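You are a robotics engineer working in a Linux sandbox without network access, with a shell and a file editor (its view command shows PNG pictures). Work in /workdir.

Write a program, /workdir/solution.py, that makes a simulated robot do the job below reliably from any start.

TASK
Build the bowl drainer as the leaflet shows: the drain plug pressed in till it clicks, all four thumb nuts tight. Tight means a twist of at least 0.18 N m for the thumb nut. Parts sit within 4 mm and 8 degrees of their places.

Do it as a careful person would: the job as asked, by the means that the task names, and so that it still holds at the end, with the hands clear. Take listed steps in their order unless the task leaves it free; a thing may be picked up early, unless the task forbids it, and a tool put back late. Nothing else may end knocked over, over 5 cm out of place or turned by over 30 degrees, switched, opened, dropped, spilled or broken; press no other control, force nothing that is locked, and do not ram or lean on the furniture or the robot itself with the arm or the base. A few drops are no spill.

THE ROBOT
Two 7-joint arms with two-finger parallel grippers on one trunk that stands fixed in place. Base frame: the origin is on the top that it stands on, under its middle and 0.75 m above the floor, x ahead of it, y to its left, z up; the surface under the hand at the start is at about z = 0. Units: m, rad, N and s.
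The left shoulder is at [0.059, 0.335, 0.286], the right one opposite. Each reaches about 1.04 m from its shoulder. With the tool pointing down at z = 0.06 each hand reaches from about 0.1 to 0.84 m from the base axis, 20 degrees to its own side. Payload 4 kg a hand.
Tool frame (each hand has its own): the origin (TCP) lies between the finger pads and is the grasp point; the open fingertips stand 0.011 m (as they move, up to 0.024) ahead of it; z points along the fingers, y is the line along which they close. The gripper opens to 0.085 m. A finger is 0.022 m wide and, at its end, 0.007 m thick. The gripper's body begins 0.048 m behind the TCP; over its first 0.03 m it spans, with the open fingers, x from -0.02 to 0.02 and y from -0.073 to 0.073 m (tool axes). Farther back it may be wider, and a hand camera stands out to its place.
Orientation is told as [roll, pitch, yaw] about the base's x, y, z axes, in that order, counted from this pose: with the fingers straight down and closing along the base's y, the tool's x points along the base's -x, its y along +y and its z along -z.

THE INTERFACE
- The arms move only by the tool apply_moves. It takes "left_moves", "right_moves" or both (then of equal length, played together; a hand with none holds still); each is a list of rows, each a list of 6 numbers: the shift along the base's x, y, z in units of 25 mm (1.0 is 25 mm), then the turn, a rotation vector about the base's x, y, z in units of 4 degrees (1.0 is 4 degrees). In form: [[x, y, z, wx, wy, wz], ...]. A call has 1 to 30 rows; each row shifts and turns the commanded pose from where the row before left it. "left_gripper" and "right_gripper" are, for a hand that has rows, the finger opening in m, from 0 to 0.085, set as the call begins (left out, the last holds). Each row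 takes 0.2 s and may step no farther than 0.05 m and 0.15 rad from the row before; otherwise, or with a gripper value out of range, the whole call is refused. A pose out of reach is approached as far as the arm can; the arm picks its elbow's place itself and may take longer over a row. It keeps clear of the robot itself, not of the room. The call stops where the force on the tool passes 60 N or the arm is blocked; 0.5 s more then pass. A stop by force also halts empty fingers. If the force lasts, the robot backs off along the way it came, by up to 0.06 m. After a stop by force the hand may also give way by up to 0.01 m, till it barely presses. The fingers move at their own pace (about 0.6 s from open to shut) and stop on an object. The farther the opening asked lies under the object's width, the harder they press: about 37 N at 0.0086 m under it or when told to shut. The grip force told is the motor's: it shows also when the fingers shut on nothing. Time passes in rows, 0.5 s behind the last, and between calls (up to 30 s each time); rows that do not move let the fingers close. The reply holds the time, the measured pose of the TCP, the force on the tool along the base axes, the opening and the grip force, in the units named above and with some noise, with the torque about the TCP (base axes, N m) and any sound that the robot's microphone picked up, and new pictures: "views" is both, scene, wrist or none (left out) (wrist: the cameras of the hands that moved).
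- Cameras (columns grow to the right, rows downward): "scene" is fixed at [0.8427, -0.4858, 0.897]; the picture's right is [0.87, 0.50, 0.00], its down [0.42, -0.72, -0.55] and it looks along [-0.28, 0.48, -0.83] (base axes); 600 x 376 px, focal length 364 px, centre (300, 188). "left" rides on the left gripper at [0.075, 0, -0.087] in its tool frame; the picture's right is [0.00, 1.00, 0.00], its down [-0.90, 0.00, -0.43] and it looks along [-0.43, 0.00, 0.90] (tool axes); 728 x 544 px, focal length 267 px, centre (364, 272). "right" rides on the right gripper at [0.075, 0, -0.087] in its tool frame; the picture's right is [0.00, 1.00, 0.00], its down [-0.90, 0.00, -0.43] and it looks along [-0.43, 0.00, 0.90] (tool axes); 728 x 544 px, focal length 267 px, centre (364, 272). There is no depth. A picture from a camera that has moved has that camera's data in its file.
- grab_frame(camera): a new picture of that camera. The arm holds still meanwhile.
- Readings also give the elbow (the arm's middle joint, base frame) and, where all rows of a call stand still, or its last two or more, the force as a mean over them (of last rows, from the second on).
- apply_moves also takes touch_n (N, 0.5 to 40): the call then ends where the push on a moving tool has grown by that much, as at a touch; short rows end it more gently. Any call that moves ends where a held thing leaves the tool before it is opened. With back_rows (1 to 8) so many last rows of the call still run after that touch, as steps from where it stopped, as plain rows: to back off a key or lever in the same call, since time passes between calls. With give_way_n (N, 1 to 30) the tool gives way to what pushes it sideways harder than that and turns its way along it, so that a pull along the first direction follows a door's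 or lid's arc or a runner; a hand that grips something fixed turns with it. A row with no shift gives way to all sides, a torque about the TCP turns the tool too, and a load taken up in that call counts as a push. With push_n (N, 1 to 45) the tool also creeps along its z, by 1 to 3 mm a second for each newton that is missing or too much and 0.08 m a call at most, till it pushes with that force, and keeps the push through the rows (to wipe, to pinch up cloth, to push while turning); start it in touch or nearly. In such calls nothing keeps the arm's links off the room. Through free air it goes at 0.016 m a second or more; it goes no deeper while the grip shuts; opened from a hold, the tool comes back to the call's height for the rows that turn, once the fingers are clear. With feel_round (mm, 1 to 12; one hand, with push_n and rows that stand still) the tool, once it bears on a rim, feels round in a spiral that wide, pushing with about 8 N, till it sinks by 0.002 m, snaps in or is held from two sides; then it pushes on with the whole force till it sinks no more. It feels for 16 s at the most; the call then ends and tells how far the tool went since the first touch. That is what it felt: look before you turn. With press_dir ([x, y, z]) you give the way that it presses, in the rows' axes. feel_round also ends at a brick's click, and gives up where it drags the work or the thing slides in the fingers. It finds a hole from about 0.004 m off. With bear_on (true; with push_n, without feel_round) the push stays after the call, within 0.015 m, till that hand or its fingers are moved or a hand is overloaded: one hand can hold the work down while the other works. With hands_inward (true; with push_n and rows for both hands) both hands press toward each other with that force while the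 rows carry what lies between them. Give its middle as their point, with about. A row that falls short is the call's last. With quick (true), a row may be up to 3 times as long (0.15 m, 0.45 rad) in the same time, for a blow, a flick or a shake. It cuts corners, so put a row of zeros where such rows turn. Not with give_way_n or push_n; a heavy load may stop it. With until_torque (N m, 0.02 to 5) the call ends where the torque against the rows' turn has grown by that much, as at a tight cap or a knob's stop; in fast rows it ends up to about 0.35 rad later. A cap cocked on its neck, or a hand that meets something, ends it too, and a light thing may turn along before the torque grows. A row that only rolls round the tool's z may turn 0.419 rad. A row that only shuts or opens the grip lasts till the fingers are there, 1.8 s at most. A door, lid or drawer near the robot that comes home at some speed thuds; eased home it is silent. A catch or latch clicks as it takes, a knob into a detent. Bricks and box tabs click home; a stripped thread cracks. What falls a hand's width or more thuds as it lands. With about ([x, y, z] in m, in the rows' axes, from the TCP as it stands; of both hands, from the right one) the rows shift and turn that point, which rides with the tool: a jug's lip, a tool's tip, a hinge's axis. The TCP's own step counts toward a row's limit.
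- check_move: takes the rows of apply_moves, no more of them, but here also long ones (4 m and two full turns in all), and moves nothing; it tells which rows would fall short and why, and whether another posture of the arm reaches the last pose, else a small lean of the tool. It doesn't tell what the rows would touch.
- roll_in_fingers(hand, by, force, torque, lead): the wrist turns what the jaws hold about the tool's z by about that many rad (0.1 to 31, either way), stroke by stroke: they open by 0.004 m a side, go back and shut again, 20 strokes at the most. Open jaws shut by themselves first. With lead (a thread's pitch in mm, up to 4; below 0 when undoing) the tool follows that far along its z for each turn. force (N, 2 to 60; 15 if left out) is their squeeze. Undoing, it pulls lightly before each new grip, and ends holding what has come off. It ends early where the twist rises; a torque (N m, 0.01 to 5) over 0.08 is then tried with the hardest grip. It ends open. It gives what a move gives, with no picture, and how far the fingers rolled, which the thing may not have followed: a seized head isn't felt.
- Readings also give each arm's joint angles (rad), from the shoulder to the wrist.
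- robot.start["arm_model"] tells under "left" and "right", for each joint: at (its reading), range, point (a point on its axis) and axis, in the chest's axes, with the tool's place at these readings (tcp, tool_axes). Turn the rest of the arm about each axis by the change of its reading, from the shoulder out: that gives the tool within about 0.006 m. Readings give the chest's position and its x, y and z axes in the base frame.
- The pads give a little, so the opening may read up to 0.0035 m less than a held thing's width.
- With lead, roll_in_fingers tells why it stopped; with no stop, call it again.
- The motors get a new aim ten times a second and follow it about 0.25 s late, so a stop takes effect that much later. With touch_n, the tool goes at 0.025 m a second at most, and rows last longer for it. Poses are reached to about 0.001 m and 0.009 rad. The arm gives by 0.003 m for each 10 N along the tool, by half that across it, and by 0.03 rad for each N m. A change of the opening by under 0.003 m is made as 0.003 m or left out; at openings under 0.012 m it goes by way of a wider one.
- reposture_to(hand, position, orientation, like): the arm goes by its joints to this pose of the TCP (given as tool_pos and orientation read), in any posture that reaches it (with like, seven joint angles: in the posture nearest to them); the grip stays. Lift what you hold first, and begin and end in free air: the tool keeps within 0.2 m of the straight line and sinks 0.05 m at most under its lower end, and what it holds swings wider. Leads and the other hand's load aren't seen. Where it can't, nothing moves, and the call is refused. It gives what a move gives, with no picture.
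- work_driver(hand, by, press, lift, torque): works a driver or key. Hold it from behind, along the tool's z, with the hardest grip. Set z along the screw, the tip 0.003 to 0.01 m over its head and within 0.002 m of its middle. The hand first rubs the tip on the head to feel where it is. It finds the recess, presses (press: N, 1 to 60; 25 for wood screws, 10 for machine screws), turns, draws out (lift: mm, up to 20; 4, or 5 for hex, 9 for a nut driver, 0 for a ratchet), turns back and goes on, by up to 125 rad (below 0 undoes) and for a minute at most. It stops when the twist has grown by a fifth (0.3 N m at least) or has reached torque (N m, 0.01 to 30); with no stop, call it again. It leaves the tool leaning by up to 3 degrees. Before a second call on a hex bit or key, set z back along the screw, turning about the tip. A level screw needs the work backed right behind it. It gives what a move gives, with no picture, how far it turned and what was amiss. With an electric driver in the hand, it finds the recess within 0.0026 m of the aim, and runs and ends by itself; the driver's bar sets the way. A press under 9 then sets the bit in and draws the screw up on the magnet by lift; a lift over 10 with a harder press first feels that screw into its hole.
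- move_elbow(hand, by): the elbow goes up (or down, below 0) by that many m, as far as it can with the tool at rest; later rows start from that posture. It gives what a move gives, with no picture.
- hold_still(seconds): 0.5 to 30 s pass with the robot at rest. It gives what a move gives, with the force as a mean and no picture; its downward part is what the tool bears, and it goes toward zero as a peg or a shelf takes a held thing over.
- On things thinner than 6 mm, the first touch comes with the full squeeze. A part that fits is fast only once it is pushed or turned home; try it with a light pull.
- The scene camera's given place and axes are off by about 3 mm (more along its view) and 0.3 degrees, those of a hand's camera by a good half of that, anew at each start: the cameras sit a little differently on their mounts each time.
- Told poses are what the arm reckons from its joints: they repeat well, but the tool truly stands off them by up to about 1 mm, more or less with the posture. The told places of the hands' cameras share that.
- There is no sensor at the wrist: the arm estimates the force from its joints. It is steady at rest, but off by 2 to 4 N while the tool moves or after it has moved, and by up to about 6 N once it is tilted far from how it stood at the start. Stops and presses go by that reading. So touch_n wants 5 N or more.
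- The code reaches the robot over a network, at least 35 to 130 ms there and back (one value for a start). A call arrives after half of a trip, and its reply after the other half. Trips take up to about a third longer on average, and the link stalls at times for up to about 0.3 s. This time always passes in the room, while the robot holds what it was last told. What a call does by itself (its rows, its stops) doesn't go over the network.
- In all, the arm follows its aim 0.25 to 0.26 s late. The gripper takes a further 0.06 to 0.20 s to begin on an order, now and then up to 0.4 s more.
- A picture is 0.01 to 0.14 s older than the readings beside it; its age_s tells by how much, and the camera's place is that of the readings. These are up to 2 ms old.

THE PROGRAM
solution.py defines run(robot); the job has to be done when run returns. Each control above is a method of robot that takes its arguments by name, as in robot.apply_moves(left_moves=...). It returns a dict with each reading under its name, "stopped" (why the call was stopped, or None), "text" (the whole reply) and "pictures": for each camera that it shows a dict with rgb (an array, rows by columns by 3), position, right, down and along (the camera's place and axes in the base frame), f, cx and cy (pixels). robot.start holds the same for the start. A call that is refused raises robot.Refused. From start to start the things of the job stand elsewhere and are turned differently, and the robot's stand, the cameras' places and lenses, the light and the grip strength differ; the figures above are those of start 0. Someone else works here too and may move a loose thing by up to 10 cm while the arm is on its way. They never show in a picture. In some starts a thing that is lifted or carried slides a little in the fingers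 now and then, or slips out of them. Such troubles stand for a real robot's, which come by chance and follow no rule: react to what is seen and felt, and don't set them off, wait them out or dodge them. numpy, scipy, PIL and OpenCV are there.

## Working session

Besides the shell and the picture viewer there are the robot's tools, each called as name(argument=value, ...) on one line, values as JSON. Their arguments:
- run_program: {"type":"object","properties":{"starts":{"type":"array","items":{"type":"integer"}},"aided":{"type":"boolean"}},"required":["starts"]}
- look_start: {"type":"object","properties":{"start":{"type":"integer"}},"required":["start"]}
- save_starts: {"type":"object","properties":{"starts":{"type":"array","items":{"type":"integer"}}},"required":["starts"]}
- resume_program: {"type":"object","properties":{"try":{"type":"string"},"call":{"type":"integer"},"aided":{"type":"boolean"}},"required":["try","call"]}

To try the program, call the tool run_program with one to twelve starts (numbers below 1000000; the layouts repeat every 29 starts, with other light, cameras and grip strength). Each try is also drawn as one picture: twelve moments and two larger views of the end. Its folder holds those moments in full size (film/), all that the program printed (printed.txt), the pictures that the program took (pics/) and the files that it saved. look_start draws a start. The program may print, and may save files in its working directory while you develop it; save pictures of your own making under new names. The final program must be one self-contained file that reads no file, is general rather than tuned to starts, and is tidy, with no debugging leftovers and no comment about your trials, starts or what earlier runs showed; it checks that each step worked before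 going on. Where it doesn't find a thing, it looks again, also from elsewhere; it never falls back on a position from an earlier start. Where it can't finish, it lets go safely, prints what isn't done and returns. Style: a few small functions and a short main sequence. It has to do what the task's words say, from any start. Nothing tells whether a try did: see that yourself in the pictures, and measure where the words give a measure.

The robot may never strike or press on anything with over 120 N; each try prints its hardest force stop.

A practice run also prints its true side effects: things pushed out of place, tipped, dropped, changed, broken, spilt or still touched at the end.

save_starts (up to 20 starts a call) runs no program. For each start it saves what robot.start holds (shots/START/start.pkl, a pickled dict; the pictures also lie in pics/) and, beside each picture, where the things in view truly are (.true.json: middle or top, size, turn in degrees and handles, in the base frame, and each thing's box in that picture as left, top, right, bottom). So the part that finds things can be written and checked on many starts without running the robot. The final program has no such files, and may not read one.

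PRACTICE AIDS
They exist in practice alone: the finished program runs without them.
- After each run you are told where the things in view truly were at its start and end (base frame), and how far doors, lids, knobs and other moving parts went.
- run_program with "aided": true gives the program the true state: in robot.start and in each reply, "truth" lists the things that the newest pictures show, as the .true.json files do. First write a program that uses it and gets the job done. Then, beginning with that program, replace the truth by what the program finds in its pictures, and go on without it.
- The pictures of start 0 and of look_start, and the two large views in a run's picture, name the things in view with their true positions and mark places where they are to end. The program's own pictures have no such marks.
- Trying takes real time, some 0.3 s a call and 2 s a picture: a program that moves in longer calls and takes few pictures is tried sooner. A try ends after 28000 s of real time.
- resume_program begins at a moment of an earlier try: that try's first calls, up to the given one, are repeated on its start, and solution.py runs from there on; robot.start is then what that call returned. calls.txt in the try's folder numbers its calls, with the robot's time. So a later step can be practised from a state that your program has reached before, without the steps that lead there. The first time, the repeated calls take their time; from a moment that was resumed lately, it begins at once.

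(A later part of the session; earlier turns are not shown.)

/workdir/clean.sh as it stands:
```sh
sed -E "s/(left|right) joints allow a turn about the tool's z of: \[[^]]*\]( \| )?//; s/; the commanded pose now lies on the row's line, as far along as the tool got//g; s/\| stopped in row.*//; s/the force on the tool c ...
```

```bash
cd /workdir; grep -nE "^#(51|125|126) " runs/006_start0/printed.txt | cut -c1-700; grep -c -i "heard" runs/006_start*/printed.txt; grep -io "heard: [a-z ,]*" runs/006_start*/printed.txt; find / -name rec.pkl 2>/dev/null; ls runs/006_start0/pics | wc -l; ls runs/006_start0/film;  sh clean.sh runs/006_start17/printed.txt | cut -c1-230 | grep -vE "^   (tray|found)|touch_n: 9\} *$" 
```

```text
113:#51 t171.9 [0.0+6.0s] apply {'left_moves': 6, 'push_n': 32}  left joints allow a turn about the tool's z of: [3.665, -4.363]
255:#125 t349.7 [0.0+20.8s] apply {'right_moves': 3, 'push_n': 15, 'feel_round': 4} stopped in row 3 (right hand): the arm was blocked (hand on something outside); the commanded pose is now the measured one right joints allow a turn about the tool's z of: [2.618, -3.491] | the right tool went since the first touch: [0.0063, 0.01, -0.0174] | the right wrist leant on something, up to 69 N | hardest press of base, trunk or arm so far: 68 N | stops so far: 1 | stopped in row 3 (right hand): the arm was blocked (hand on something outside); the commanded pose is now the measured one
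257:#126 t351.4 [0.0+6.2s] apply {'right_moves': 6, 'push_n': 20} stopped in row 6 (right hand): the arm was blocked (hand on something outside); the commanded pose is now the measured one right joints allow a turn about the tool's z of: [2.618, -3.491] | the right wrist leant on something, up to 69 N | hardest press of base, trunk or arm so far: 69 N | stops so far: 2 | stopped in row 6 (right hand): the arm was blocked (hand on something outside); the commanded pose is now the measured one
runs/006_start0/printed.txt:1
runs/006_start17/printed.txt:0
runs/006_start0/printed.txt:heard: thud 
180
00_0s.png
01_30s.png
02_89s.png
03_129s.png
04_167s.png
05_209s.png
06_260s.png
07_324s.png
08_403s.png
09_605s.png
10_884s.png
11_1120s.png
   find drip tray [(0.73, 0.74, [540, -168, 21], 0), (0.54, 0.47, [589, -218, 21], 0), (0.44, 0.17, [505, 6, 21], 0), (0.42, 0.27, [689, -317, 21], 0)]
   find wire shelf [(0.79, 0.81, [752, -395, 14], 0), (0.68, 0.66, [736, -380, 13], 0), (0.66, 0.67, [768, -410, 14], 0), (0.64, 0.42, [721, -364, 17], 3)]
   find spoon holder [(0.68, 0.85, [435, 45, 41], 0), (0.65, 0.79, [435, 45, 41], 180), (0.47, 0.24, [439, 53, 32], 90), (0.46, 0.28, [427, 50, 32], 90), (0.41, 0.15, [345, -31, 32], 90), (0.38, 0.11, [350, -22, 32], 90)]
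   find wire hoop [(0.64, 0.71, [363, -55, 40], 0), (0.63, 0.65, [327, -20, 40], 1), (0.57, 0.65, [292, 15, 39], 0), (0.56, 0.64, [292, 15, 39], 0), (0.46, 0.11, [599, 15, 40], 0), (0.45, 0.1, [786, -160, 40], 0), (0.45, 0.16, [84
   find rack leg [(0.84, 0.44, [780, -154, 13], 90), (0.83, 0.75, [759, -133, 13], 90), (0.81, 0.78, [724, -167, 12], 90), (0.81, 0.49, [875, -349, 12], 90), (0.8, 0.56, [746, -188, 12], 90), (0.8, 0.79, [854, -328, 12], 90), (0.7
   find side rail [(0.74, 0.6, [583, -26, 13], 90), (0.72, 0.53, [578, 45, 13], 90), (0.7, 0.82, [583, -26, 12], 0), (0.68, 0.85, [578, 45, 12], 0), (0.6, 0.38, [570, 55, 13], 90), (0.58, 0.18, [391, 338, 7], 90), (0.57, 0.18, [40
   find thumb nut [(0.72, 0.76, [452, 126, 14], 0), (0.65, 0.76, [329, 158, 14], 0), (0.59, 0.47, [375, 267, 14], 0), (0.58, 0.43, [452, 126, 19], 177), (0.57, 0.43, [329, 158, 18], 174), (0.55, 0.67, [452, 127, 14], 2), (0.53, 0.
   find cross divider [(0.59, 0.75, [429, 212, 48], 0), (0.48, 0.3, [430, -142, 77], 0), (0.47, 0.21, [512, 163, 50], 10), (0.47, 0.15, [748, -106, 48], 0), (0.47, 0.16, [797, -155, 48], 0), (0.44, 0.32, [405, -206, 28], 91)]
   find drain plug [(0.61, 0.4, [258, 210, 16], 171), (0.61, 0.57, [256, 212, 9], 36), (0.54, 0.17, [714, -420, 21], 92), (0.54, 0.2, [762, -463, 21], 92), (0.53, 0.53, [261, 208, 14], 92), (0.52, 0.18, [698, -405, 20], 69), (0.51
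===== wire hoop real 155 call 10
   plan wire hoop 3.65 right 
   relocate wire hoop q0.74 d[-0.1  0.6  0.3] r[ 0.2  0.  -0. ] err [ 0.6  0.2 -0. ] tilt 0/0
   load q0.79 d[-1.6 -0.   0.3] r[-0.2 -0.5  0.2] err [-0.2 -0.1 -1.4] tilt 1/0
#17 t83.8 [0.0+5.8s] {right: 6, touch_n: 7}  
   lowered d[-0.2  0.  -0.5] r[-0.2  0.2  0.2] F [-1.9 -0.8  3.1] gap 14.0
#18 t85.6 [0.0+7.5s] {right: 6, push_n: 20}  
   pressed d[ 0.1  0.2 -0.8] r[-0.4  0.4  0.2] F [-6.9 -2.8 20. ] gap 14.0
   inspect wire hoop q0.81 d[-0.6 -0.7 -1. ] r[ 0.2 -0.2  0.5] err [-0.7 -0.5 -1.6] tilt 0/0
   plan wire hoop 3.41 right 
   relocate wire hoop q0.71 d[-0.1  1.4  0.3] r[ 0.4  0.2 -0.1] err [ 0.1  0.7 -0. ] tilt 0/0
   load q0.80 d[-0.7 -0.1  0.3] r[ 0.1 -0.1  0. ] err [-0.1 -0.4 -1.5] tilt 0/1
#27 t106.4 [0.0+5.3s] {right: 6, touch_n: 7} stopped in row 6 (right hand): TOUCH 
   lowered d[0.1 0.6 7.5] r[ 0.1 -0.2 -0.1] F [-0.7 -0.9  0.6] gap 14.0
#28 t110.8 [0.0+19.8s] {right: 3, push_n: 15, feel_round: 4} stopped in row 3 (right hand): it sank and bears again, or is held from two sides; the commanded pose is now the measured one the right tool went since the first touch: 
   felt d[-2.4 -2.1 -1.7] r[-0.5  0.5 -0.2] F [-0.8 -0.9  0.5] gap 14.0
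#29 t112.7 [0.0+9.1s] {right: 6, push_n: 20}  
   pressed d[-2.  -2.  -1.7] r[-0.5  0.5 -0.2] F [-7.7 -2.7 20.7] gap 14.0
   inspect wire hoop q0.77 d[ 0.3  0.1 -0.2] r[ 1.1 -1.   0.1] err [-0.2 -0.2 -0.6] tilt 2/0
   plan wire hoop 0.77 right 
   relocate wire hoop q0.70 d[0.3 0.8 0.4] r[ 0.2  0.  -0.1] err [ 0.9  0.1 -0.2] tilt 0/0
   load q0.78 d[-1.   0.   0.8] r[-0.1 -0.   0. ] err [ 0.3 -0.6 -1.1] tilt 0/0
#38 t133.0 [0.0+5.2s] {right: 6, touch_n: 7}  
   lowered d[ 0.4 -0.2 -0.9] r[-0.1  0.3 -0.1] F [-0.9 -1.2  2.5] gap 14.0
#39 t134.8 [0.0+6.8s] {right: 6, push_n: 20}  
   pressed d[ 0.7 -0.1 -1. ] r[-0.2  0.2 -0. ] F [-7.3 -2.6 19.9] gap 14.0
   inspect wire hoop q0.75 d[0.5 0.1 0.1] r[ 1.1 -1.3 -0.3] err [ 0.2  0.2 -0.2] tilt 2/0
===== drain plug real 393 call 41
   plan drain plug 1.83 right 
   relocate drain plug q0.46 d[  5.6 -12.4  -1.4] r[-49.2 -25.6   4.1] err [-1.8 -0.  -5.5] tilt 23/94
Trying again: the drain plug lies otherwise than it seemed
   plan drain plug 0.97 right 
   relocate drain plug q0.48 d[-1.2 -1.3 -0.7] r[-2.4  6.3 -0.5] err [-2.1 -1.  -6.4] tilt 26/94
   load q0.45 d[ 0.4 -0.8 -0.2] r[ 0.1 -1.3 -0.1] err [-2.1  0.8 -5.7] tilt 1/79
#49 t160.6 [0.0+3.1s] {right: 6, touch_n: 7}  
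   lowered d[ 0.2 -0.1 -0.1] r[ 0.1 -0.   0.2] F [ 0.3 -1.3  5.6] gap 27.5
#50 t162.4 [0.0+5.2s] {right: 6, push_n: 32}  
   pressed d[ 0.7 -0.4 -2.2] r[-0.2  0.5 -0.2] F [-6.2 -7.9 32.7] gap 27.2
   inspect drain plug q0.63 d[-0.7 -0.9  0.7] r[-1.4  2.2 -0.6] err [-1.5  0.9 -4.4] tilt 2/80
===== spoon holder real 461 call 52
   plan spoon holder 0.03 right 
   relocate spoon holder q0.90 d[0.2 0.6 0.1] r[-0.  -0.2 -0. ] err [0.8 0.9 0. ] tilt 0/0
   load q0.65 d[-0.2  0.1  1.1] r[-0.2 -0.1  0.4] err [-0.1 -0.3 -0.5] tilt 0/1
#58 t180.2 [0.3+4.1s] {right: 7, touch_n: 9 V}  
   load q0.65 d[ 0.1 -0.2  0.6] r[ 0.2  0.4 -0.3] err [-0.2 -0.4 -1.3] tilt 1/0
#60 t183.1 [0.0+3.1s] {right: 8, touch_n: 7} stopped in row 6 (right hand): TOUCH 
   lowered d[ 0.8  0.4 11.4] r[-0.   0.1 -0.2] F [-1.2 -2.6  0.8] gap 52.0
#61 t188.9 [0.0+19.3s] {right: 3, push_n: 15, feel_round: 4} stopped in row 3 (right hand): it sank and bears again, or is held from two sides; the commanded pose is now the measured one the right tool went since the first touch: 
   felt d[-3.7  0.6 -0.9] r[ 0.2 -0.1 -0. ] F [-0.1 -1.2  0.2] gap 52.0
#62 t190.7 [0.0+6.6s] {right: 6, push_n: 20}  
   pressed d[-3.6  0.6 -1.1] r[ 0.3 -0.2 -0. ] F [-4.3 -4.1 18.6] gap 52.0
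   inspect spoon holder q0.71 d[ 1.6  1.6 -0.6] r[ 1.1 -1.4  0.3] err [ 0.8  1.  -0.9] tilt 2/0
===== cross divider real 530 call 64
   plan cross divider 0.42 left 
   relocate cross divider q0.91 d[-0.7  0.3 -0.5] r[0.1 0.1 0.2] err [-0.3  1.  -0.9] tilt 0/0
   load q0.87 d[-0.4  0.1 -0.1] r[ 0.1  0.3 -0.1] err [-0.   0.9 -1.2] tilt 0/0
#74 t227.8 [0.0+19.1s] {left: 26, touch_n: 7} stopped in row 26 (left hand): TOUCH 
   lowered d[-0.5  0.1  0.5] r[-0.2  0.3  0.3] F [-0.5 -0.9  2.1] gap 2.7
#75 t229.6 [0.0+8.0s] {left: 6, push_n: 20}  
   pressed d[ 0.4 -0.5  0.3] r[-0.2 -0.   0.3] F [-2.9  1.5 18.6] gap 2.7
   inspect cross divider q0.86 d[-0.3 -0.4  0.3] r[-0.4  0.1  0.4] err [-0.4  1.  -1.1] tilt 0/0
===== rack leg real 644 call 77
   plan rack leg 1.41 right 
   relocate rack leg q0.73 d[-0.7 -0.5  0.8] r[-0.1 -0.1 -0.1] err [ 1.2 -2.1  0.2] tilt 90/90
   load q0.50 d[ 0.4 -0.1  0. ] r[-0.   0.3 -0.1] err [ 0.3 -0.4 -1.7] tilt 0/1
#87 t264.3 [0.0+3.7s] {right: 12, touch_n: 7} stopped in row 6 (right hand): TOUCH 
   lowered d[-0.   0.  23.6] r[0.4 0.2 0.1] F [ 2.  -1.8  0.1] gap 12.7
#88 t283.1 [0.0+56.6s] {right: 3, push_n: 15, feel_round: 4}  the right tool went since the first touch: [-0.0001, 0.0004, -0.0009]
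   felt d[ 0.7  0.3 -1. ] r[0.9 0.6 1.3] F [ 1.4 -0.8  5.7] gap 12.7
#89 t285.0 [0.0+5.5s] {right: 6, push_n: 20}  
   pressed d[ 1.2  0.4 -1.2] r[1.1 0.7 0.4] F [ 0.2 -4.4 19.6] gap 13.2
   inspect rack leg q0.41 d[ 6.3 -5.7  0.6] r[-4.3 -4.5 -1.3] err [ 1.  -0.3 -1.8] tilt 6/0
   plan rack leg 1.12 right 
   relocate rack leg q0.74 d[0.3 0.  0.3] r[ 0.3 -0.1  0.4] err [ 1.4 -2.  -0.1] tilt 90/90
   load q0.61 d[-0.6  0.7  1.3] r[-0.2 -0.5  0.3] err [-0.1 -0.2 -2.7] tilt 1/1
#99 t309.5 [0.0+5.5s] {right: 11, touch_n: 7}  
   lowered d[ 0.2  0.1 -0.8] r[ 0.  -0.1  0. ] F [-2.7 -0.7  3.1] gap 12.7
#100 t311.3 [0.0+4.6s] {right: 6, push_n: 20}  
   pressed d[ 0.7  0.4 -1.4] r[-0.3 -0.9 -0. ] F [-3.5 -0.5 18.4] gap 13.2
   inspect rack leg q0.00 d[0. 0. 0.] r[0. 0. 0.] err [ 0.8  0.4 -1.8] tilt 0/0
   plan rack leg 1.27 right 
   relocate rack leg q0.71 d[-0.5  0.1  1. ] r[-0.2  0.1 -0. ] err [ 1.5 -1.5  0.3] tilt 90/90
   load q0.76 d[-0.1  0.4 -0.3] r[0.1 0.5 0.2] err [ 0.5 -0.5 -1.6] tilt 0/1
#111 t340.7 [0.0+8.7s] {right: 11, touch_n: 7}  
   lowered d[ 0.   0.4 -0.3] r[-0.1 -0.2 -0.1] F [-2.1 -0.1  3.7] gap 12.7
#112 t342.6 [0.0+7.5s] {right: 6, push_n: 20}  
   pressed d[ 0.9  0.8 -0.9] r[-0.4 -1.  -0.2] F [-3.7 -1.2 20. ] gap 13.2
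   inspect rack leg q0.66 d[ 0.9 -0.5  0.3] r[ 1.   0.9 -1.2] err [ 1.8 -1.  -1.5] tilt 1/0
   plan rack leg 2.66 right 
   relocate rack leg q0.70 d[-0.   0.3  0.8] r[-0.1 -0.2  0.1] err [ 1.  -0.9  0.2] tilt 90/90
   load q0.59 d[ 2.4 -0.1 -2.1] r[ 0.1  2.1 -0. ] err [-0.1  1.2 -2.2] tilt 2/1
#123 t370.1 [0.0+4.1s] {right: 12, touch_n: 7} stopped in row 6 (right hand): TOUCH 
   lowered d[ 0.2  0.5 23.1] r[-0.2 -0.5  0. ] F [-2.6 -0.8  1.2] gap 12.7
#124 t379.5 [0.0+26.5s] {right: 3, push_n: 15, feel_round: 4} stopped in row 3 (right hand): it sank and bears again, or is held from two sides; the commanded pose is now the measured one the right tool went since the first touch:
   felt d[-0.7  3.1 -1. ] r[-0.5 -0.3 -0. ] F [-1.3 -3.4  1.4] gap 13.2
#125 t381.3 [0.0+5.5s] {right: 6, push_n: 20}  
   pressed d[ 0.9  3.2 -1.8] r[-1.1 -1.1 -0.4] F [-6.5 -2.6 20.5] gap 13.2
   inspect rack leg q0.00 d[0. 0. 0.] r[0. 0. 0.] err [-0.1  0.4 -1.6] tilt 0/0
===== wire shelf real 1015 call 127
   plan wire shelf 0.81 right 
   relocate wire shelf q0.84 d[-0.7  0.2 -0.6] r[ 0.4 -0.2 -0. ] err [ 0.5 -0.6  0.9] tilt 1/0
   load q0.68 d[ 0.2 -0.  -0.6] r[-0.  -1.  -0.1] err [-0.1 -0.5  1.2] tilt 1/0
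#134 t405.9 [0.0+10.0s] {right: 15, touch_n: 7} stopped in row 15 (right hand): TOUCH 
   lowered d[1.1 0.6 2. ] r[-0.3  0.2 -0. ] F [ 0.1 -1.5  1.6] gap 46.5
#135 t407.8 [0.0+6.5s] {right: 6, push_n: 20}  
   pressed d[2.4 0.8 1.7] r[ 0.4 -0.5 -0. ] F [-3.5 -1.  17.8] gap 46.5
   inspect wire shelf q0.68 d[1.1 0.4 1.5] r[ 0.5 -0.6  0.1] err [0.8 0.  1.4] tilt 1/0
===== side rail real 1093 call 137
   plan side rail 0.09 right 
   relocate side rail q0.90 d[-0.1 -0.3  0.2] r[-0.3 -0.1 -0. ] err [ 0.6 -0.1 -0.4] tilt 0/0
   load q0.74 d[-0.4 -0.1  0.2] r[ 0.  -0.   0.1] err [-0.1  0.3  0.2] tilt 0/0
#144 t431.8 [0.0+7.4s] {right: 11, touch_n: 7}  
   lowered d[0.3 0.7 0.8] r[ 0.2 -0.2 -0.2] F [-0.8 -1.1  5.9] gap 14.5
#145 t433.6 [0.0+6.5s] {right: 6, push_n: 20}  
   pressed d[1.9 1.2 0.6] r[ 0.  -0.4  0.2] F [-2.4 -1.2 18.1] gap 14.5
   inspect side rail q0.73 d[1.  0.1 0.5] r[-0.4 -0.7  0.6] err [ 0.4  0.3 -0.6] tilt 1/0
   plan side rail 1.7 right 
   relocate side rail q0.83 d[ 0.4 -0.1  0.1] r[ 0.1 -0.1 -0.1] err [ 0.6 -0.8 -0.4] tilt 0/0
Trying again: the side rail lies otherwise than it seemed
   plan side rail 1.88 right 
   relocate side rail q0.82 d[0.1 0.1 0.1] r[ 0.  0. -0.] err [ 0.7 -0.7 -0.3] tilt 0/0
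   load q0.74 d[-0.5 -0.1 -0.5] r[ 0.  -0.5 -0.1] err [ 0.9 -0.4 -0.7] tilt 1/0
#156 t464.2 [0.0+12.5s] {right: 11, touch_n: 7}  
   lowered d[0.1 1.  0.3] r[-0.3 -0.1 -0.3] F [-0.3 -0.8  3.6] gap 14.5
#157 t466.0 [0.0+10.6s] {right: 6, push_n: 20}  
   pressed d[2.7 1.3 0.1] r[-0.1 -0.7 -0.2] F [-2.6 -0.7 19.6] gap 14.5
   inspect side rail q0.69 d[1.3 0.2 2. ] r[ 1.5 -1.2 -0.7] err [ 0.4 -0.5  0.7] tilt 2/0
===== thumb nut real 1235 call 159
   plan thumb nut 0.0 right 
   relocate thumb nut q0.73 d[ 0.   0.4 -0.1] r[ 0.2 -0.2 -0.1] err [ 0.2  0.2 -0.4] tilt 0/0
   load q0.81 d[0.  0.1 0.7] r[-0.1  2.9 -0.1] err [ 0.4 -0.6 -0.8] tilt 3/1
#166 t487.2 [0.0+8.6s] {right: 7, touch_n: 7} stopped in row 7 (right hand): TOUCH 
   lowered d[0.5 0.2 5.6] r[ 0.1 -0.2  0.1] F [-0.1 -0.9  0.6] gap 25.5
#167 t552.9 [0.0+279.4s] roll_ {hand: right, by: 15.7, force: 20, torque: 0.27, lead: 1.0}  fingers rolled: 15.708 | strokes: 6
   rolled d[1.3 0.1 4.7] r[  -8.6   -2.4 -179.3] F [ 0.1 -0.7  0.7] gap 38.7
   inspect thumb nut q0.70 d[ 0.4 -0.2  3.6] r[-1.7  4.5  0.2] err [ 0.3 -0.2 -0.6] tilt 5/0
   plan thumb nut 0.01 right 
   relocate thumb nut q0.01 d[-1.9 -1.1  0.3] r[ 1.1 -1.1 -1.8] err [-207.1   -2.5    2.9] tilt 0/34
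   find thumb nut [(0.44, 0.51, [375, 266, 16], 16), (0.33, 0.06, [372, 255, 17], 40), (0.32, 0.34, [374, 267, 14], 164), (0.31, 0.63, [374, 267, 14], 0), (0.3, -0.03, [332, 231, 19], 90), (0.3, -0.04, [301, 201, 19], 90), (0.29, 
Trying again: the thumb nut is not where it was
   plan thumb nut 0.02 right 
   relocate thumb nut q0.73 d[-0.1  0.7 -0.2] r[ 0.2 -0.2  0.9] err [-81.8 -31.9   2.7] tilt 0/34
   load q0.79 d[ 0.5 -0.3  0.5] r[ 0.4  2.  -0.1] err [88.5 91.9 20. ] tilt 2/1
#178 t580.1 [0.0+5.2s] {right: 7, touch_n: 7} stopped in row 7 (right hand): TOUCH 
   lowered d[-0.   0.   6.1] r[-0.2 -0.1  0.3] F [-0.2  0.   0.4] gap 25.5
#179 t643.4 [0.0+151.8s] roll_ {hand: right, by: 15.7, force: 20, torque: 0.27, lead: 1.0}  fingers rolled: 15.708 | strokes: 6
   rolled d[-0.   1.1  5.3] r[  -5.7   -2.6 -179.2] F [ 0.7 -0.9 -0.6] gap 38.7
   inspect thumb nut q0.68 d[-1.2  0.6  4.1] r[-1.3  3.8  1.6] err [88.8 91.4  0.7] tilt 4/0
   plan thumb nut 0.83 right 
   relocate thumb nut q0.75 d[ 0.3  0.3 -0.5] r[ 0.3 -0.2 -0.3] err [-159.3  108.1    2.9] tilt 0/34
   load q0.82 d[-0.1  0.1  0.4] r[-0.1  3.3  0.1] err [ 148.6 -147.9   20.8] tilt 3/0
#188 t667.1 [0.2+13.3s] {right: 4, touch_n: 9 V}  
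   load q0.78 d[-0.2 -0.2  0.4] r[0.2 0.7 0. ] err [ 149.3 -147.9   12.3] tilt 1/0
#190 t670.3 [0.0+6.1s] {right: 7, touch_n: 7} stopped in row 7 (right hand): TOUCH 
   lowered d[0.5 0.3 6.2] r[-0.  -0.  -0.1] F [-0.4 -1.7  0. ] gap 25.5
#191 t733.6 [0.0+172.7s] roll_ {hand: right, by: 15.7, force: 20, torque: 0.27, lead: 1.0}  fingers rolled: 15.708 | strokes: 6
   rolled d[0.7 0.6 6.3] r[ -11.8   -4.2 -179.1] F [-0.2 -0.9  0. ] gap 38.7
   inspect thumb nut q0.73 d[-0.9  0.7  4.4] r[-2.7  3.3 -3.1] err [ 148.  -147.5    0.1] tilt 4/0
   plan thumb nut 4.62 left relay
   relocate thumb nut q0.70 d[ 0.1 -1.   1.9] r[-2.  -0.9 -1.7] err [-0.5 -1.5  2.2] tilt 39/34
   load q0.67 d[-1.  -0.  -0.1] r[-0.1 -1.2 -0. ] err [-1.   2.5  1.3] tilt 1/4
#202 t767.3 [0.1+5.1s] {left: 8, touch_n: 6} stopped in row 8 (left hand): TOUCH 
   plan thumb nut 0.8 right 
   relocate thumb nut q0.01 d[-2.4 -0.7 -1.3] r[-0.  -0.1  1.6] err [ 60.4 -43.5  -0.1] tilt 0/0
   find thumb nut [(0.34, -0.04, [773, -82, 13], 90), (0.3, -0.04, [617, 80, 19], 90), (0.3, -0.04, [648, 31, 19], 90), (0.3, -0.04, [685, 5, 13], 90), (0.3, -0.04, [634, 46, 19], 90), (0.19, -0.02, [770, -70, 11], 40)]
Trying again: the thumb nut is not where it was
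   find thumb nut [(0.67, 0.8, [590, -12, 14], 0), (0.64, 0.76, [591, -13, 15], 3), (0.58, 0.42, [589, -11, 14], 180), (0.47, 0.47, [589, -10, 19], 90)]
   plan thumb nut 0.5 right 
   relocate thumb nut q0.72 d[0.2 0.7 0.1] r[ 0.1 -0.2  0.1] err [0.6 0.2 0.1] tilt 0/0
   load q0.70 d[ 0.6 -0.2  0.7] r[0.2 3.4 0.2] err [ 0.4  0.4 -0.9] tilt 4/0
#214 t804.9 [0.3+3.9s] {right: 4, touch_n: 9 V}  
   load q0.74 d[-0.2  0.   0.3] r[ 0.2  0.3 -0.1] err [ 0.2  0.1 -0.9] tilt 0/4
#216 t808.2 [0.0+4.1s] {right: 7, touch_n: 7} stopped in row 7 (right hand): TOUCH 
   lowered d[0.8 0.6 6.3] r[-0.1 -0.5  0.3] F [-0.1 -2.4  0.9] gap 24.8
#217 t871.5 [0.0+124.4s] roll_ {hand: right, by: 15.7, force: 20, torque: 0.27, lead: 1.0}  fingers rolled: 15.708 | strokes: 6
   rolled d[1.7 0.3 5.1] r[ -10.1   -5.1 -179.6] F [-0.1 -1.2  1.1] gap 38.0
#218 t931.3 [0.0+133.1s] roll_ {hand: right, by: 15.7, force: 20, torque: 0.27, lead: 1.0}  fingers rolled: 12.566 | strokes: 5
   rolled d[ 2.4 -1.3  3.6] r[ 10.2   5.6 179.3] F [-0.8 -0.3 -0.2] gap 38.0
#219 t995.0 [0.0+153.6s] roll_ {hand: right, by: 15.7, force: 20, torque: 0.27, lead: 1.0} the twist at the wrist rose to the torque asked for fingers rolled: 9.652 | strokes: 6 | stopped: the twist at the wrist rose to the torque
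   rolled d[ 2.5 -1.4  4.1] r[ -1.6  -1.  -33.2] F [-0.9 -1.6  0.2] gap 38.0
   inspect thumb nut q0.71 d[0.1 0.4 0.2] r[ 0.4 -3.2  7.9] err [-0.2  0.4 -1.3] tilt 3/0
END real 2586 in calls 2516 calls 224 pics 69
```

```bash
cd /workdir; ls runs/006_start0/pics | grep png | tr '\n' ' '; echo; ls runs/006_start17/pics | grep png | tr '\n' ' '; cat runs/006_start17/pics/$(ls runs/006_start17/pics | grep json | sed -n 25p); echo; for s in 0 17; do grep -E "views" runs/006_start$s/printed.txt | cut -d' ' -f1 | tr '\n' ' '; echo; done
```

```text
000_left.png 000_right.png 000_scene.png 006_right.png 007_right.png 009_right.png 010_right.png 012_right.png 017_left.png 018_left.png 020_left.png 021_left.png 027_left.png 033_left.png 035_left.png 040_left.png 046_left.png 048_left.png 053_left.png 059_left.png 060_left.png 065_left.png 071_left.png 072_left.png 077_left.png 079_left.png 086_left.png 087_left.png 092_left.png 098_left.png 099_left.png 105_left.png 111_left.png 113_left.png 119_left.png 125_left.png 127_right.png 132_right.png 138_right.png 139_right.png 144_right.png 146_right.png 151_right.png 152_right.png 159_right.png 165_right.png 166_right.png 172_right.png 177_right.png 183_right.png 189_right.png 190_right.png 195_right.png 200_right.png 204_left.png 208_left.png 214_left.png 215_left.png 220_left.png 221_left.png 222_left.png 228_left.png 233_left.png 234_left.png 239_left.png 247_left.png 249_left.png 253_left.png 254_left.png 258_left.png 268_left.png 270_left.png 271_left.png 275_left.png 276_left.png 282_left.png 284_left.png 285_left.png 286_left.png 287_left.png 288_left.png 289_left.png 290_left.png 291_left.png 292_left.png 293_left.png 294_left.png 299_left.png 300_left.png 306_left.png 
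000_left.png 000_right.png 000_scene.png 004_right.png 006_right.png 007_right.png 009_right.png 010_right.png 012_right.png 013_right.png 015_right.png 016_right.png 022_right.png 029_right.png 030_right.png 036_right.png 044_right.png 045_right.png 050_right.png 056_right.png 058_right.png 059_right.png 064_right.png 070_right.png 072_right.png 077_right.png 078_right.png 085_right.png 090_left.png 095_left.png 101_left.png 106_right.png 111_right.png 118_right.png 119_right.png 125_right.png 130_right.png 133_right.png 138_right.png 144_right.png 146_right.png 152_right.png 159_right.png 160_right.png 164_right.png 170_right.png 171_right.png 176_right.png 181_right.png 182_right.png 183_right.png 189_right.png 194_right.png 196_right.png 200_right.png 206_right.png 208_right.png 209_right.png 213_right.png 219_right.png 221_right.png 225_right.png 226_right.png 232_right.png 235_left.png 240_left.png 247_right.png 248_right.png 249_right.png 253_right.png 254_right.png 264_right.png {"position": [0.4709, 0.1105, 0.2056], "right": [0.8737, -0.4865, 0.0024], "down": [-0.4412, -0.7904, 0.425], "along": [-0.2048, -0.3724, -0.9052], "f": 266.8, "cx": 364.0, "cy": 272.0, "age_s": 0.028}
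#4 #5 #6 #7 #8 #11 #12 #13 #14 #18 #23 #24 #28 #33 #34 #38 #43 #44 #48 #53 #54 #58 #59 #65 #66 #70 #75 #76 #81 #86 #88 #93 #98 #100 #104 #109 #110 #115 #116 #121 #122 #128 #133 #134 #140 #144 #149 #155 #156 #160 #165 #168 #172 #177 #178 #183 #184 #185 #190 #195 #196 #200 #206 #208 #212 #213 #217 #224 #226 #227 #231 #232 #237 #239 #240 #241 #242 #243 #244 #245 #246 #247 #248 #249 #253 #254 #259 
#3 #4 #5 #6 #7 #8 #9 #10 #11 #15 #20 #21 #25 #31 #32 #36 #41 #42 #43 #47 #52 #53 #57 #58 #64 #68 #72 #77 #81 #85 #91 #92 #97 #102 #104 #109 #114 #116 #121 #127 #128 #132 #137 #138 #142 #147 #148 #149 #154 #159 #160 #164 #169 #171 #172 #176 #181 #183 #187 #188 #193 #196 #201 #207 #208 #209 #213 #214 #221 
```

```bash
cd /workdir; ls; wc -l src/*.py z_dev.py mock.py; cat build.sh; cat src/a_geom.py src/b_shape.py src/c_parts.py
```

```text
all.py
build.sh
cal.py
clean.sh
dev.py
dims.pkl
dims.py
dims0.pkl
lib.py
mock.py
mont.py
pics
runs
shots
solution.py
src
start0
sum.sh
t1.py
t2.py
t3.py
v
z_dev.py
   77 src/a_geom.py
  122 src/b_shape.py
  107 src/c_parts.py
  187 src/d_view.py
   84 src/e_find.py
   74 src/f_kinds.py
  125 src/g_arm.py
  195 src/h_world.py
   63 src/i_plan.py
  281 src/j_work.py
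   88 z_dev.py
  187 mock.py
 1590 total
cd /workdir; cat src/[a-z]_*.py z_dev.py $1 > solution.py; python3 -c "import solution"
"""Builds the bowl drainer of the leaflet with two arms and their hand cameras."""
import collections
import functools
import itertools

import cv2
import numpy as np
from scipy.spatial import ConvexHull
from scipy.spatial.transform import Rotation

MM = 1e-3
UP = np.array([0.0, 0.0, 1.0])


# ---------------------------------------------------------------- poses

def rot(vector):
    return cv2.Rodrigues(np.asarray(vector, float))[0]


def rotvec(matrix):
    return Rotation.from_matrix(matrix[:3, :3]).as_rotvec()


def pose(position=(0, 0, 0), rotation=None):
    frame = np.eye(4)
    frame[:3, 3] = position
    if rotation is not None:
        frame[:3, :3] = rotation
    return frame


def flat(x=0.0, y=0.0, z=0.0, yaw=0.0):
    return pose((x, y, z), rot(UP * yaw))


def inverse(frame):
    return pose(-frame[:3, :3].T @ frame[:3, 3], frame[:3, :3].T)


def carry(frame, points):
    return np.asarray(points, float) @ frame[:3, :3].T + frame[:3, 3]


def shifted(frame, shift):
    return pose(frame[:3, 3] + shift, frame[:3, :3])


def at_height(frame, height):
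    return shifted(frame, UP * (height - frame[2, 3]))


def turned(frame, vector, about):
    """The frame, turned by a rotation vector about a point."""
    rotation = rot(vector)
    return pose(about + rotation @ (frame[:3, 3] - about), rotation @ frame[:3, :3])


def unit(vector):
    return vector / (np.linalg.norm(vector, axis=-1, keepdims=True) + 1e-12)


def angle(first, second):
    return np.arccos(np.clip(unit(first) @ unit(second), -1, 1))


def heading(frame):
    return np.arctan2(frame[1, 0], frame[0, 0])


def apart(first, second):
    return np.linalg.norm(first[:3, 3] - second[:3, 3])


def twist(first, second):
    return np.linalg.norm(rotvec(first[:3, :3] @ second[:3, :3].T))


# ---------------------------------------------------------------- shapes (drawn in mm)

LIGHT, TEAL, DARK, HOLE, STEEL = range(5)


def rect(size_x, size_y, z, x=0.0, y=0.0):
    return [(x + a * size_x / 2, y + b * size_y / 2, z) for a, b in ((-1, -1), (1, -1), (1, 1), (-1, 1))]


def ring(diameter, z, x=0.0, y=0.0, sides=16):
    turns = np.arange(sides) * 2 * np.pi / sides
    return [(x + diameter / 2 * np.cos(a), y + diameter / 2 * np.sin(a), z) for a in turns]


def block(size_x, size_y, low, high, x=0.0, y=0.0):
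    return rect(size_x, size_y, low, x, y) + rect(size_x, size_y, high, x, y)


class Shape:
    """Convex solids, with the edges that a camera can see on them."""

    def __init__(self):
        self.solids, self.edges = [], []

    def solid(self, corners, colour, edges=True):
        corners = np.array(corners, float) * MM
        hull = ConvexHull(corners)
        _, first = np.unique(hull.equations.round(5) + 0.0, axis=0, return_index=True)
        self.solids.append((hull.equations[first], corners[hull.vertices], colour))
        for face, others in enumerate(hull.neighbors if edges else []):
            for k, other in enumerate(others):
                normals = hull.equations[[face, other], :3]
                if other > face and normals[0] @ normals[1] < 0.9999:
                    self.edges.append((*corners[np.delete(hull.simplices[face], k)], *normals, colour))
        return self

    def outline(self, corners, normal, colour):
        """A closed line on a face, counter-clockwise seen from outside."""
        corners, normal = np.array(corners, float) * MM, np.array(normal, float)
        for start, end in zip(corners, np.roll(corners, -1, 0)):
            self.edges.append((start, end, normal, normal, colour))
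        return self

    def prism(self, corners, height, colour):
        """The edges of an upright prism whose counter-clockwise outline need not be convex."""
        corners = np.array(corners, float) * MM
        ends, rise = np.roll(corners, -1, 0), UP * height * MM
        sides = unit(np.cross(ends - corners, UP))
        for start, end, side, before in zip(corners, ends, sides, np.roll(sides, 1, 0)):
            self.edges += [(start, end, side, -UP, colour), (start + rise, end + rise, side, UP, colour),
                           (start, start + rise, side, before, colour)]
        return self

    def bore(self, diameter, low, high, x=0.0, y=0.0):
        self.outline(ring(diameter, high, x, y, 12), UP, HOLE)
        return self.outline(ring(diameter, low, x, y, 12)[::-1], -UP, HOLE)

    def wire(self, path, diameter, across, colour):
        """A round wire along a path that lies square to the direction across."""
        path, across = np.array(path, float), np.array(across, float)
        for start, end in zip(path, path[1:]):
            other = np.cross(unit(end - start), across)
            spokes = [across * np.cos(a) + other * np.sin(a) for a in np.arange(12) * np.pi / 6]
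            self.solid([p + s * diameter / 2 for p in (start, end) for s in spokes[::2]], colour, False)
            for k, spoke in enumerate(spokes):
                normals = unit(spoke + spokes[k - 1]), unit(spoke + spokes[(k + 1) % 12])
                ends = [(p + spoke * diameter * 0.505) * MM for p in (start, end)]
                self.edges.append((*ends, *normals, colour))
        return self

    def done(self, spacing=2.5):
        """Spreads points along the edges."""
        starts, ends, left, right, colour = (np.array(column) for column in zip(*self.edges))
        lengths = np.linalg.norm(ends - starts, axis=1) / MM
        counts = np.ceil(lengths / spacing - 0.01).astype(int)
        edge = np.repeat(np.arange(len(counts)), counts)
        share = np.concatenate([(np.arange(n) + 0.5) / n for n in counts])
        self.points = starts[edge] + share[:, None] * (ends - starts)[edge]
        self.along, self.colour = unit(ends - starts)[edge], colour[edge]
        self.left, self.right = left[edge], right[edge]
        self.worth = (np.minimum(1, np.sqrt(20 / lengths)) * lengths / counts / spacing)[edge]
        self.sharp = (self.left * self.right).sum(1)
        self.sharp = (self.sharp < 0.8) | (self.sharp > 0.9999)
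        self.corners = np.vstack([corners for _, corners, _ in self.solids])
        self.low, self.high = self.corners.min(0), self.corners.max(0)
        self.middle = (self.low + self.high) / 2
        cells = np.vstack([self.corners, self.points])
        self.hull_points = cells[np.unique(np.round(cells / (1.5 * spacing * MM)), axis=0, return_index=True)[1]]
        self.radius = np.linalg.norm(self.corners - self.middle, axis=1).max()
        self.planes = np.vstack([planes for planes, _, _ in self.solids]).astype(np.float32)
        self.firsts = np.cumsum([0] + [len(planes) for planes, _, _ in self.solids[:-1]])
        return self

    def crossings(self, points, rays, margin=-0.1 * MM):
        """How far along each ray it enters and leaves each solid (all in the shape's frame)."""
        height = self.planes[:, :3] @ points.T.astype(np.float32) + self.planes[:, 3:] - margin
        rate = self.planes[:, :3] @ rays.T.astype(np.float32) + 1e-9
        crossing = -height / rate
        return (np.maximum.reduceat(np.where(rate < 0, crossing, 0), self.firsts),
                np.minimum.reduceat(np.where(rate > 0, crossing, 1), self.firsts))

    def hides(self, points, eye):
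        """Which of the points lie behind a solid, seen from the eye (both in the shape's frame)."""
        rays, offsets = unit(eye - points), self.middle - points
        near = np.linalg.norm(offsets - (offsets * rays).sum(1, keepdims=True) * rays, axis=1) < self.radius
        hidden = np.zeros(len(points), bool)
        if near.any():
            enter, leave = self.crossings(points[near], rays[near])
            hidden[near] = (leave > np.maximum(enter, 0)).any(0)
        return hidden

    def top_under(self, points, place, margin=0.0):
        """The height of the placed shape's top at these points of the bench; 0 beside it."""
        enter, leave = self.crossings(carry(inverse(place), points * [1, 1, 0] + UP / 2), -place[2:3, :3], margin)
        return np.where(leave > enter, 0.5 - enter, 0).max(0)

    def clearance(self, points):
        """About how far each point (in the shape's frame) lies outside the solids."""
        height = self.planes[:, :3] @ points.T.astype(np.float32) + self.planes[:, 3:]
        return np.maximum.reduceat(height, self.firsts).min(0)


def finger_tip(gap):
    """How far the fingertips stand ahead of the tool's origin."""
    return np.sqrt(0.0575 ** 2 - (gap / 2 - 0.0055) ** 2) - 0.033


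@functools.lru_cache(maxsize=None)
def gripper(gap):
    """The hand at an opening of so many mm, in the tool's frame."""
    shape, half, tip = Shape(), gap / 2, finger_tip(gap * MM) / MM
    for side in (-1, 1):
        def plate(width, *outline):
            shape.solid([(x, side * (half + y), tip - z) for x in (-width / 2, width / 2) for y, z in outline], DARK)
        plate(22, (0, 0), (7, 0), (7, 38), (0, 38))
        plate(15, (7, 10), (12, 11), (14, 45), (7, 45))
        plate(27, (3, 40), (13, 38), (31, 51), (31, 62), (3, 52))
        plate(39, (2, 42), (13, 42), (20 - half, 77 + tip), (7 - half, 77 + tip))
        plate(27, (20, 52), (31, 52), (58 - 0.7 * half, 88 + tip), (44 - 0.7 * half, 88 + tip))
    shape.solid(block(30, 36, -70, -48), DARK).solid(ring(76, -62, sides=8) + ring(94, -95, sides=8), DARK)
    return shape.done(5)


def wrist():
    """The wrist and its camera, in the tool's frame."""
    return Shape().solid(ring(96, -95, sides=8) + ring(96, -350, sides=8), DARK).solid(
        block(66, 46, -125, -76, 62), DARK).done(8)


def finger_marks():
    """The bright strips and the dark holes on the open fingers, which show how the camera sits."""
    shape = Shape().solid(block(1, 1, -200, -199), DARK, False)
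    for side in (-1, 1):
        strip = [(11, side * y, z) for y, z in ((44.11, -26.06), (44.11, 8.62), (49.56, 8.62), (49.56, -26.06))]
        shape.outline(strip[::side], (1, 0, 0), HOLE)
        for y, z in ((29.56, -57.66), (23.96, -64.22)):
            shape.outline([(19.5, side * y + a, z + b) for a, b, _ in ring(2.23, 0, sides=12)], (1, 0, 0), HOLE)
    return shape.done(1.5)


SOCKETS = [(x, y) for x in (70, -140) for y in (64, -64)]
RIBS = [(-87, 0), (-35, 0), (17, 0)]
POCKET, DRAIN = (123, 35), (123, -46)


def tray():
    shape = Shape().solid(block(319, 169, 0, 6), LIGHT, False)
    for side in (-1, 1):
        shape.solid(block(320, 4, 0, 15.6, 0, side * 83), LIGHT).solid(block(4, 162, 0, 15.6, side * 158), LIGHT)
        shape.solid(block(59, 3.2, 6, 18, POCKET[0], POCKET[1] + side * 27.9), LIGHT)
        shape.solid(block(3.2, 52.6, 6, 18, POCKET[0] + side * 27.9, POCKET[1]), LIGHT)
    for spot in SOCKETS:
        shape.solid(block(24, 24, 6, 30, *spot), LIGHT).outline(rect(13.2, 13.2, 30, *spot), UP, HOLE)
    for spot in RIBS:
        shape.solid(rect(6, 28, 6, *spot) + rect(4.5, 27, 15, *spot), LIGHT)
    shape.solid(ring(28, 6, *DRAIN) + ring(28, 19.5, *DRAIN), LIGHT).outline(ring(19, 19.5, *DRAIN), UP, HOLE)
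    return shape.done()


def hoop():
    half = [(0, 30, 14.6)] + [(0, 14.6 + 15.4 * np.cos(a), 50.9 + 15.4 * np.sin(a)) for a in np.arange(4) * np.pi / 6]
    path = half + [(0, -y, z) for _, y, z in half[::-1]]
    return Shape().solid(block(13.8, 71.8, 0, 14.6), TEAL).wire(path, 3.6, (1, 0, 0), LIGHT).done()


def plug():
    return Shape().solid(ring(29, 6) + ring(29, 18), DARK).solid(ring(17, 0) + ring(17, 6), DARK).done()


def holder():
    return Shape().solid(block(51.6, 51.6, 0, 69.5), TEAL).outline(rect(45.8, 45.8, 69.5), UP, LIGHT).done()


def divider():
    shape, plate = Shape(), rect(52.8, 3, 0) + block(60.8, 3, 8, 65.5) + rect(24.3, 3, 83.7)
    for yaw in (-np.pi / 4, np.pi / 4):
        shape.solid(carry(flat(yaw=yaw), plate), LIGHT)
    return shape.done()


def leg():
    shape = Shape().solid(rect(9, 9, 0) + block(12.7, 12.7, 3, 120), LIGHT)
    return shape.wire([(0, 0, 120), (0, 0, 151)], 5.6, (1, 0, 0), STEEL).done()


def shelf():
    shape = Shape()
    for y in (-64, 64):
        shape.solid(block(224.6, 15.2, 0, 11.3, 0, y), LIGHT).bore(7, 0, 11.3, 105, y).bore(7, 0, 11.3, -105, y)
    for x in np.arange(-4, 5) * 22:
        shape.wire([(x, -56.4, 7), (x, 56.4, 7)], 2.9, (1, 0, 0), LIGHT)
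    return shape.done(3)


def rail():
    return Shape().solid(block(14.5, 145, 0, 12.9), LIGHT).bore(7.4, 0, 12.9, 0, 64).bore(7.4, 0, 12.9, 0, -64).done()


def nut():
    star = [point for k in range(8) for point in carry(flat(yaw=k * np.pi / 4), [
        (12.9, -1.3, 4.5), (12.9, 1.3, 4.5), (10.7, 4.43, 4.5)])]
    shape = Shape().solid(ring(23, 4.5) + ring(23, 15.8), TEAL, False).prism(star, 11.3, TEAL)
    return shape.solid(ring(14, 0) + ring(14, 4.5), TEAL).bore(6.4, 0, 15.8).done(2)


def mat():
    return Shape().solid(block(880, 320, 0, 6), DARK).done(6)
```

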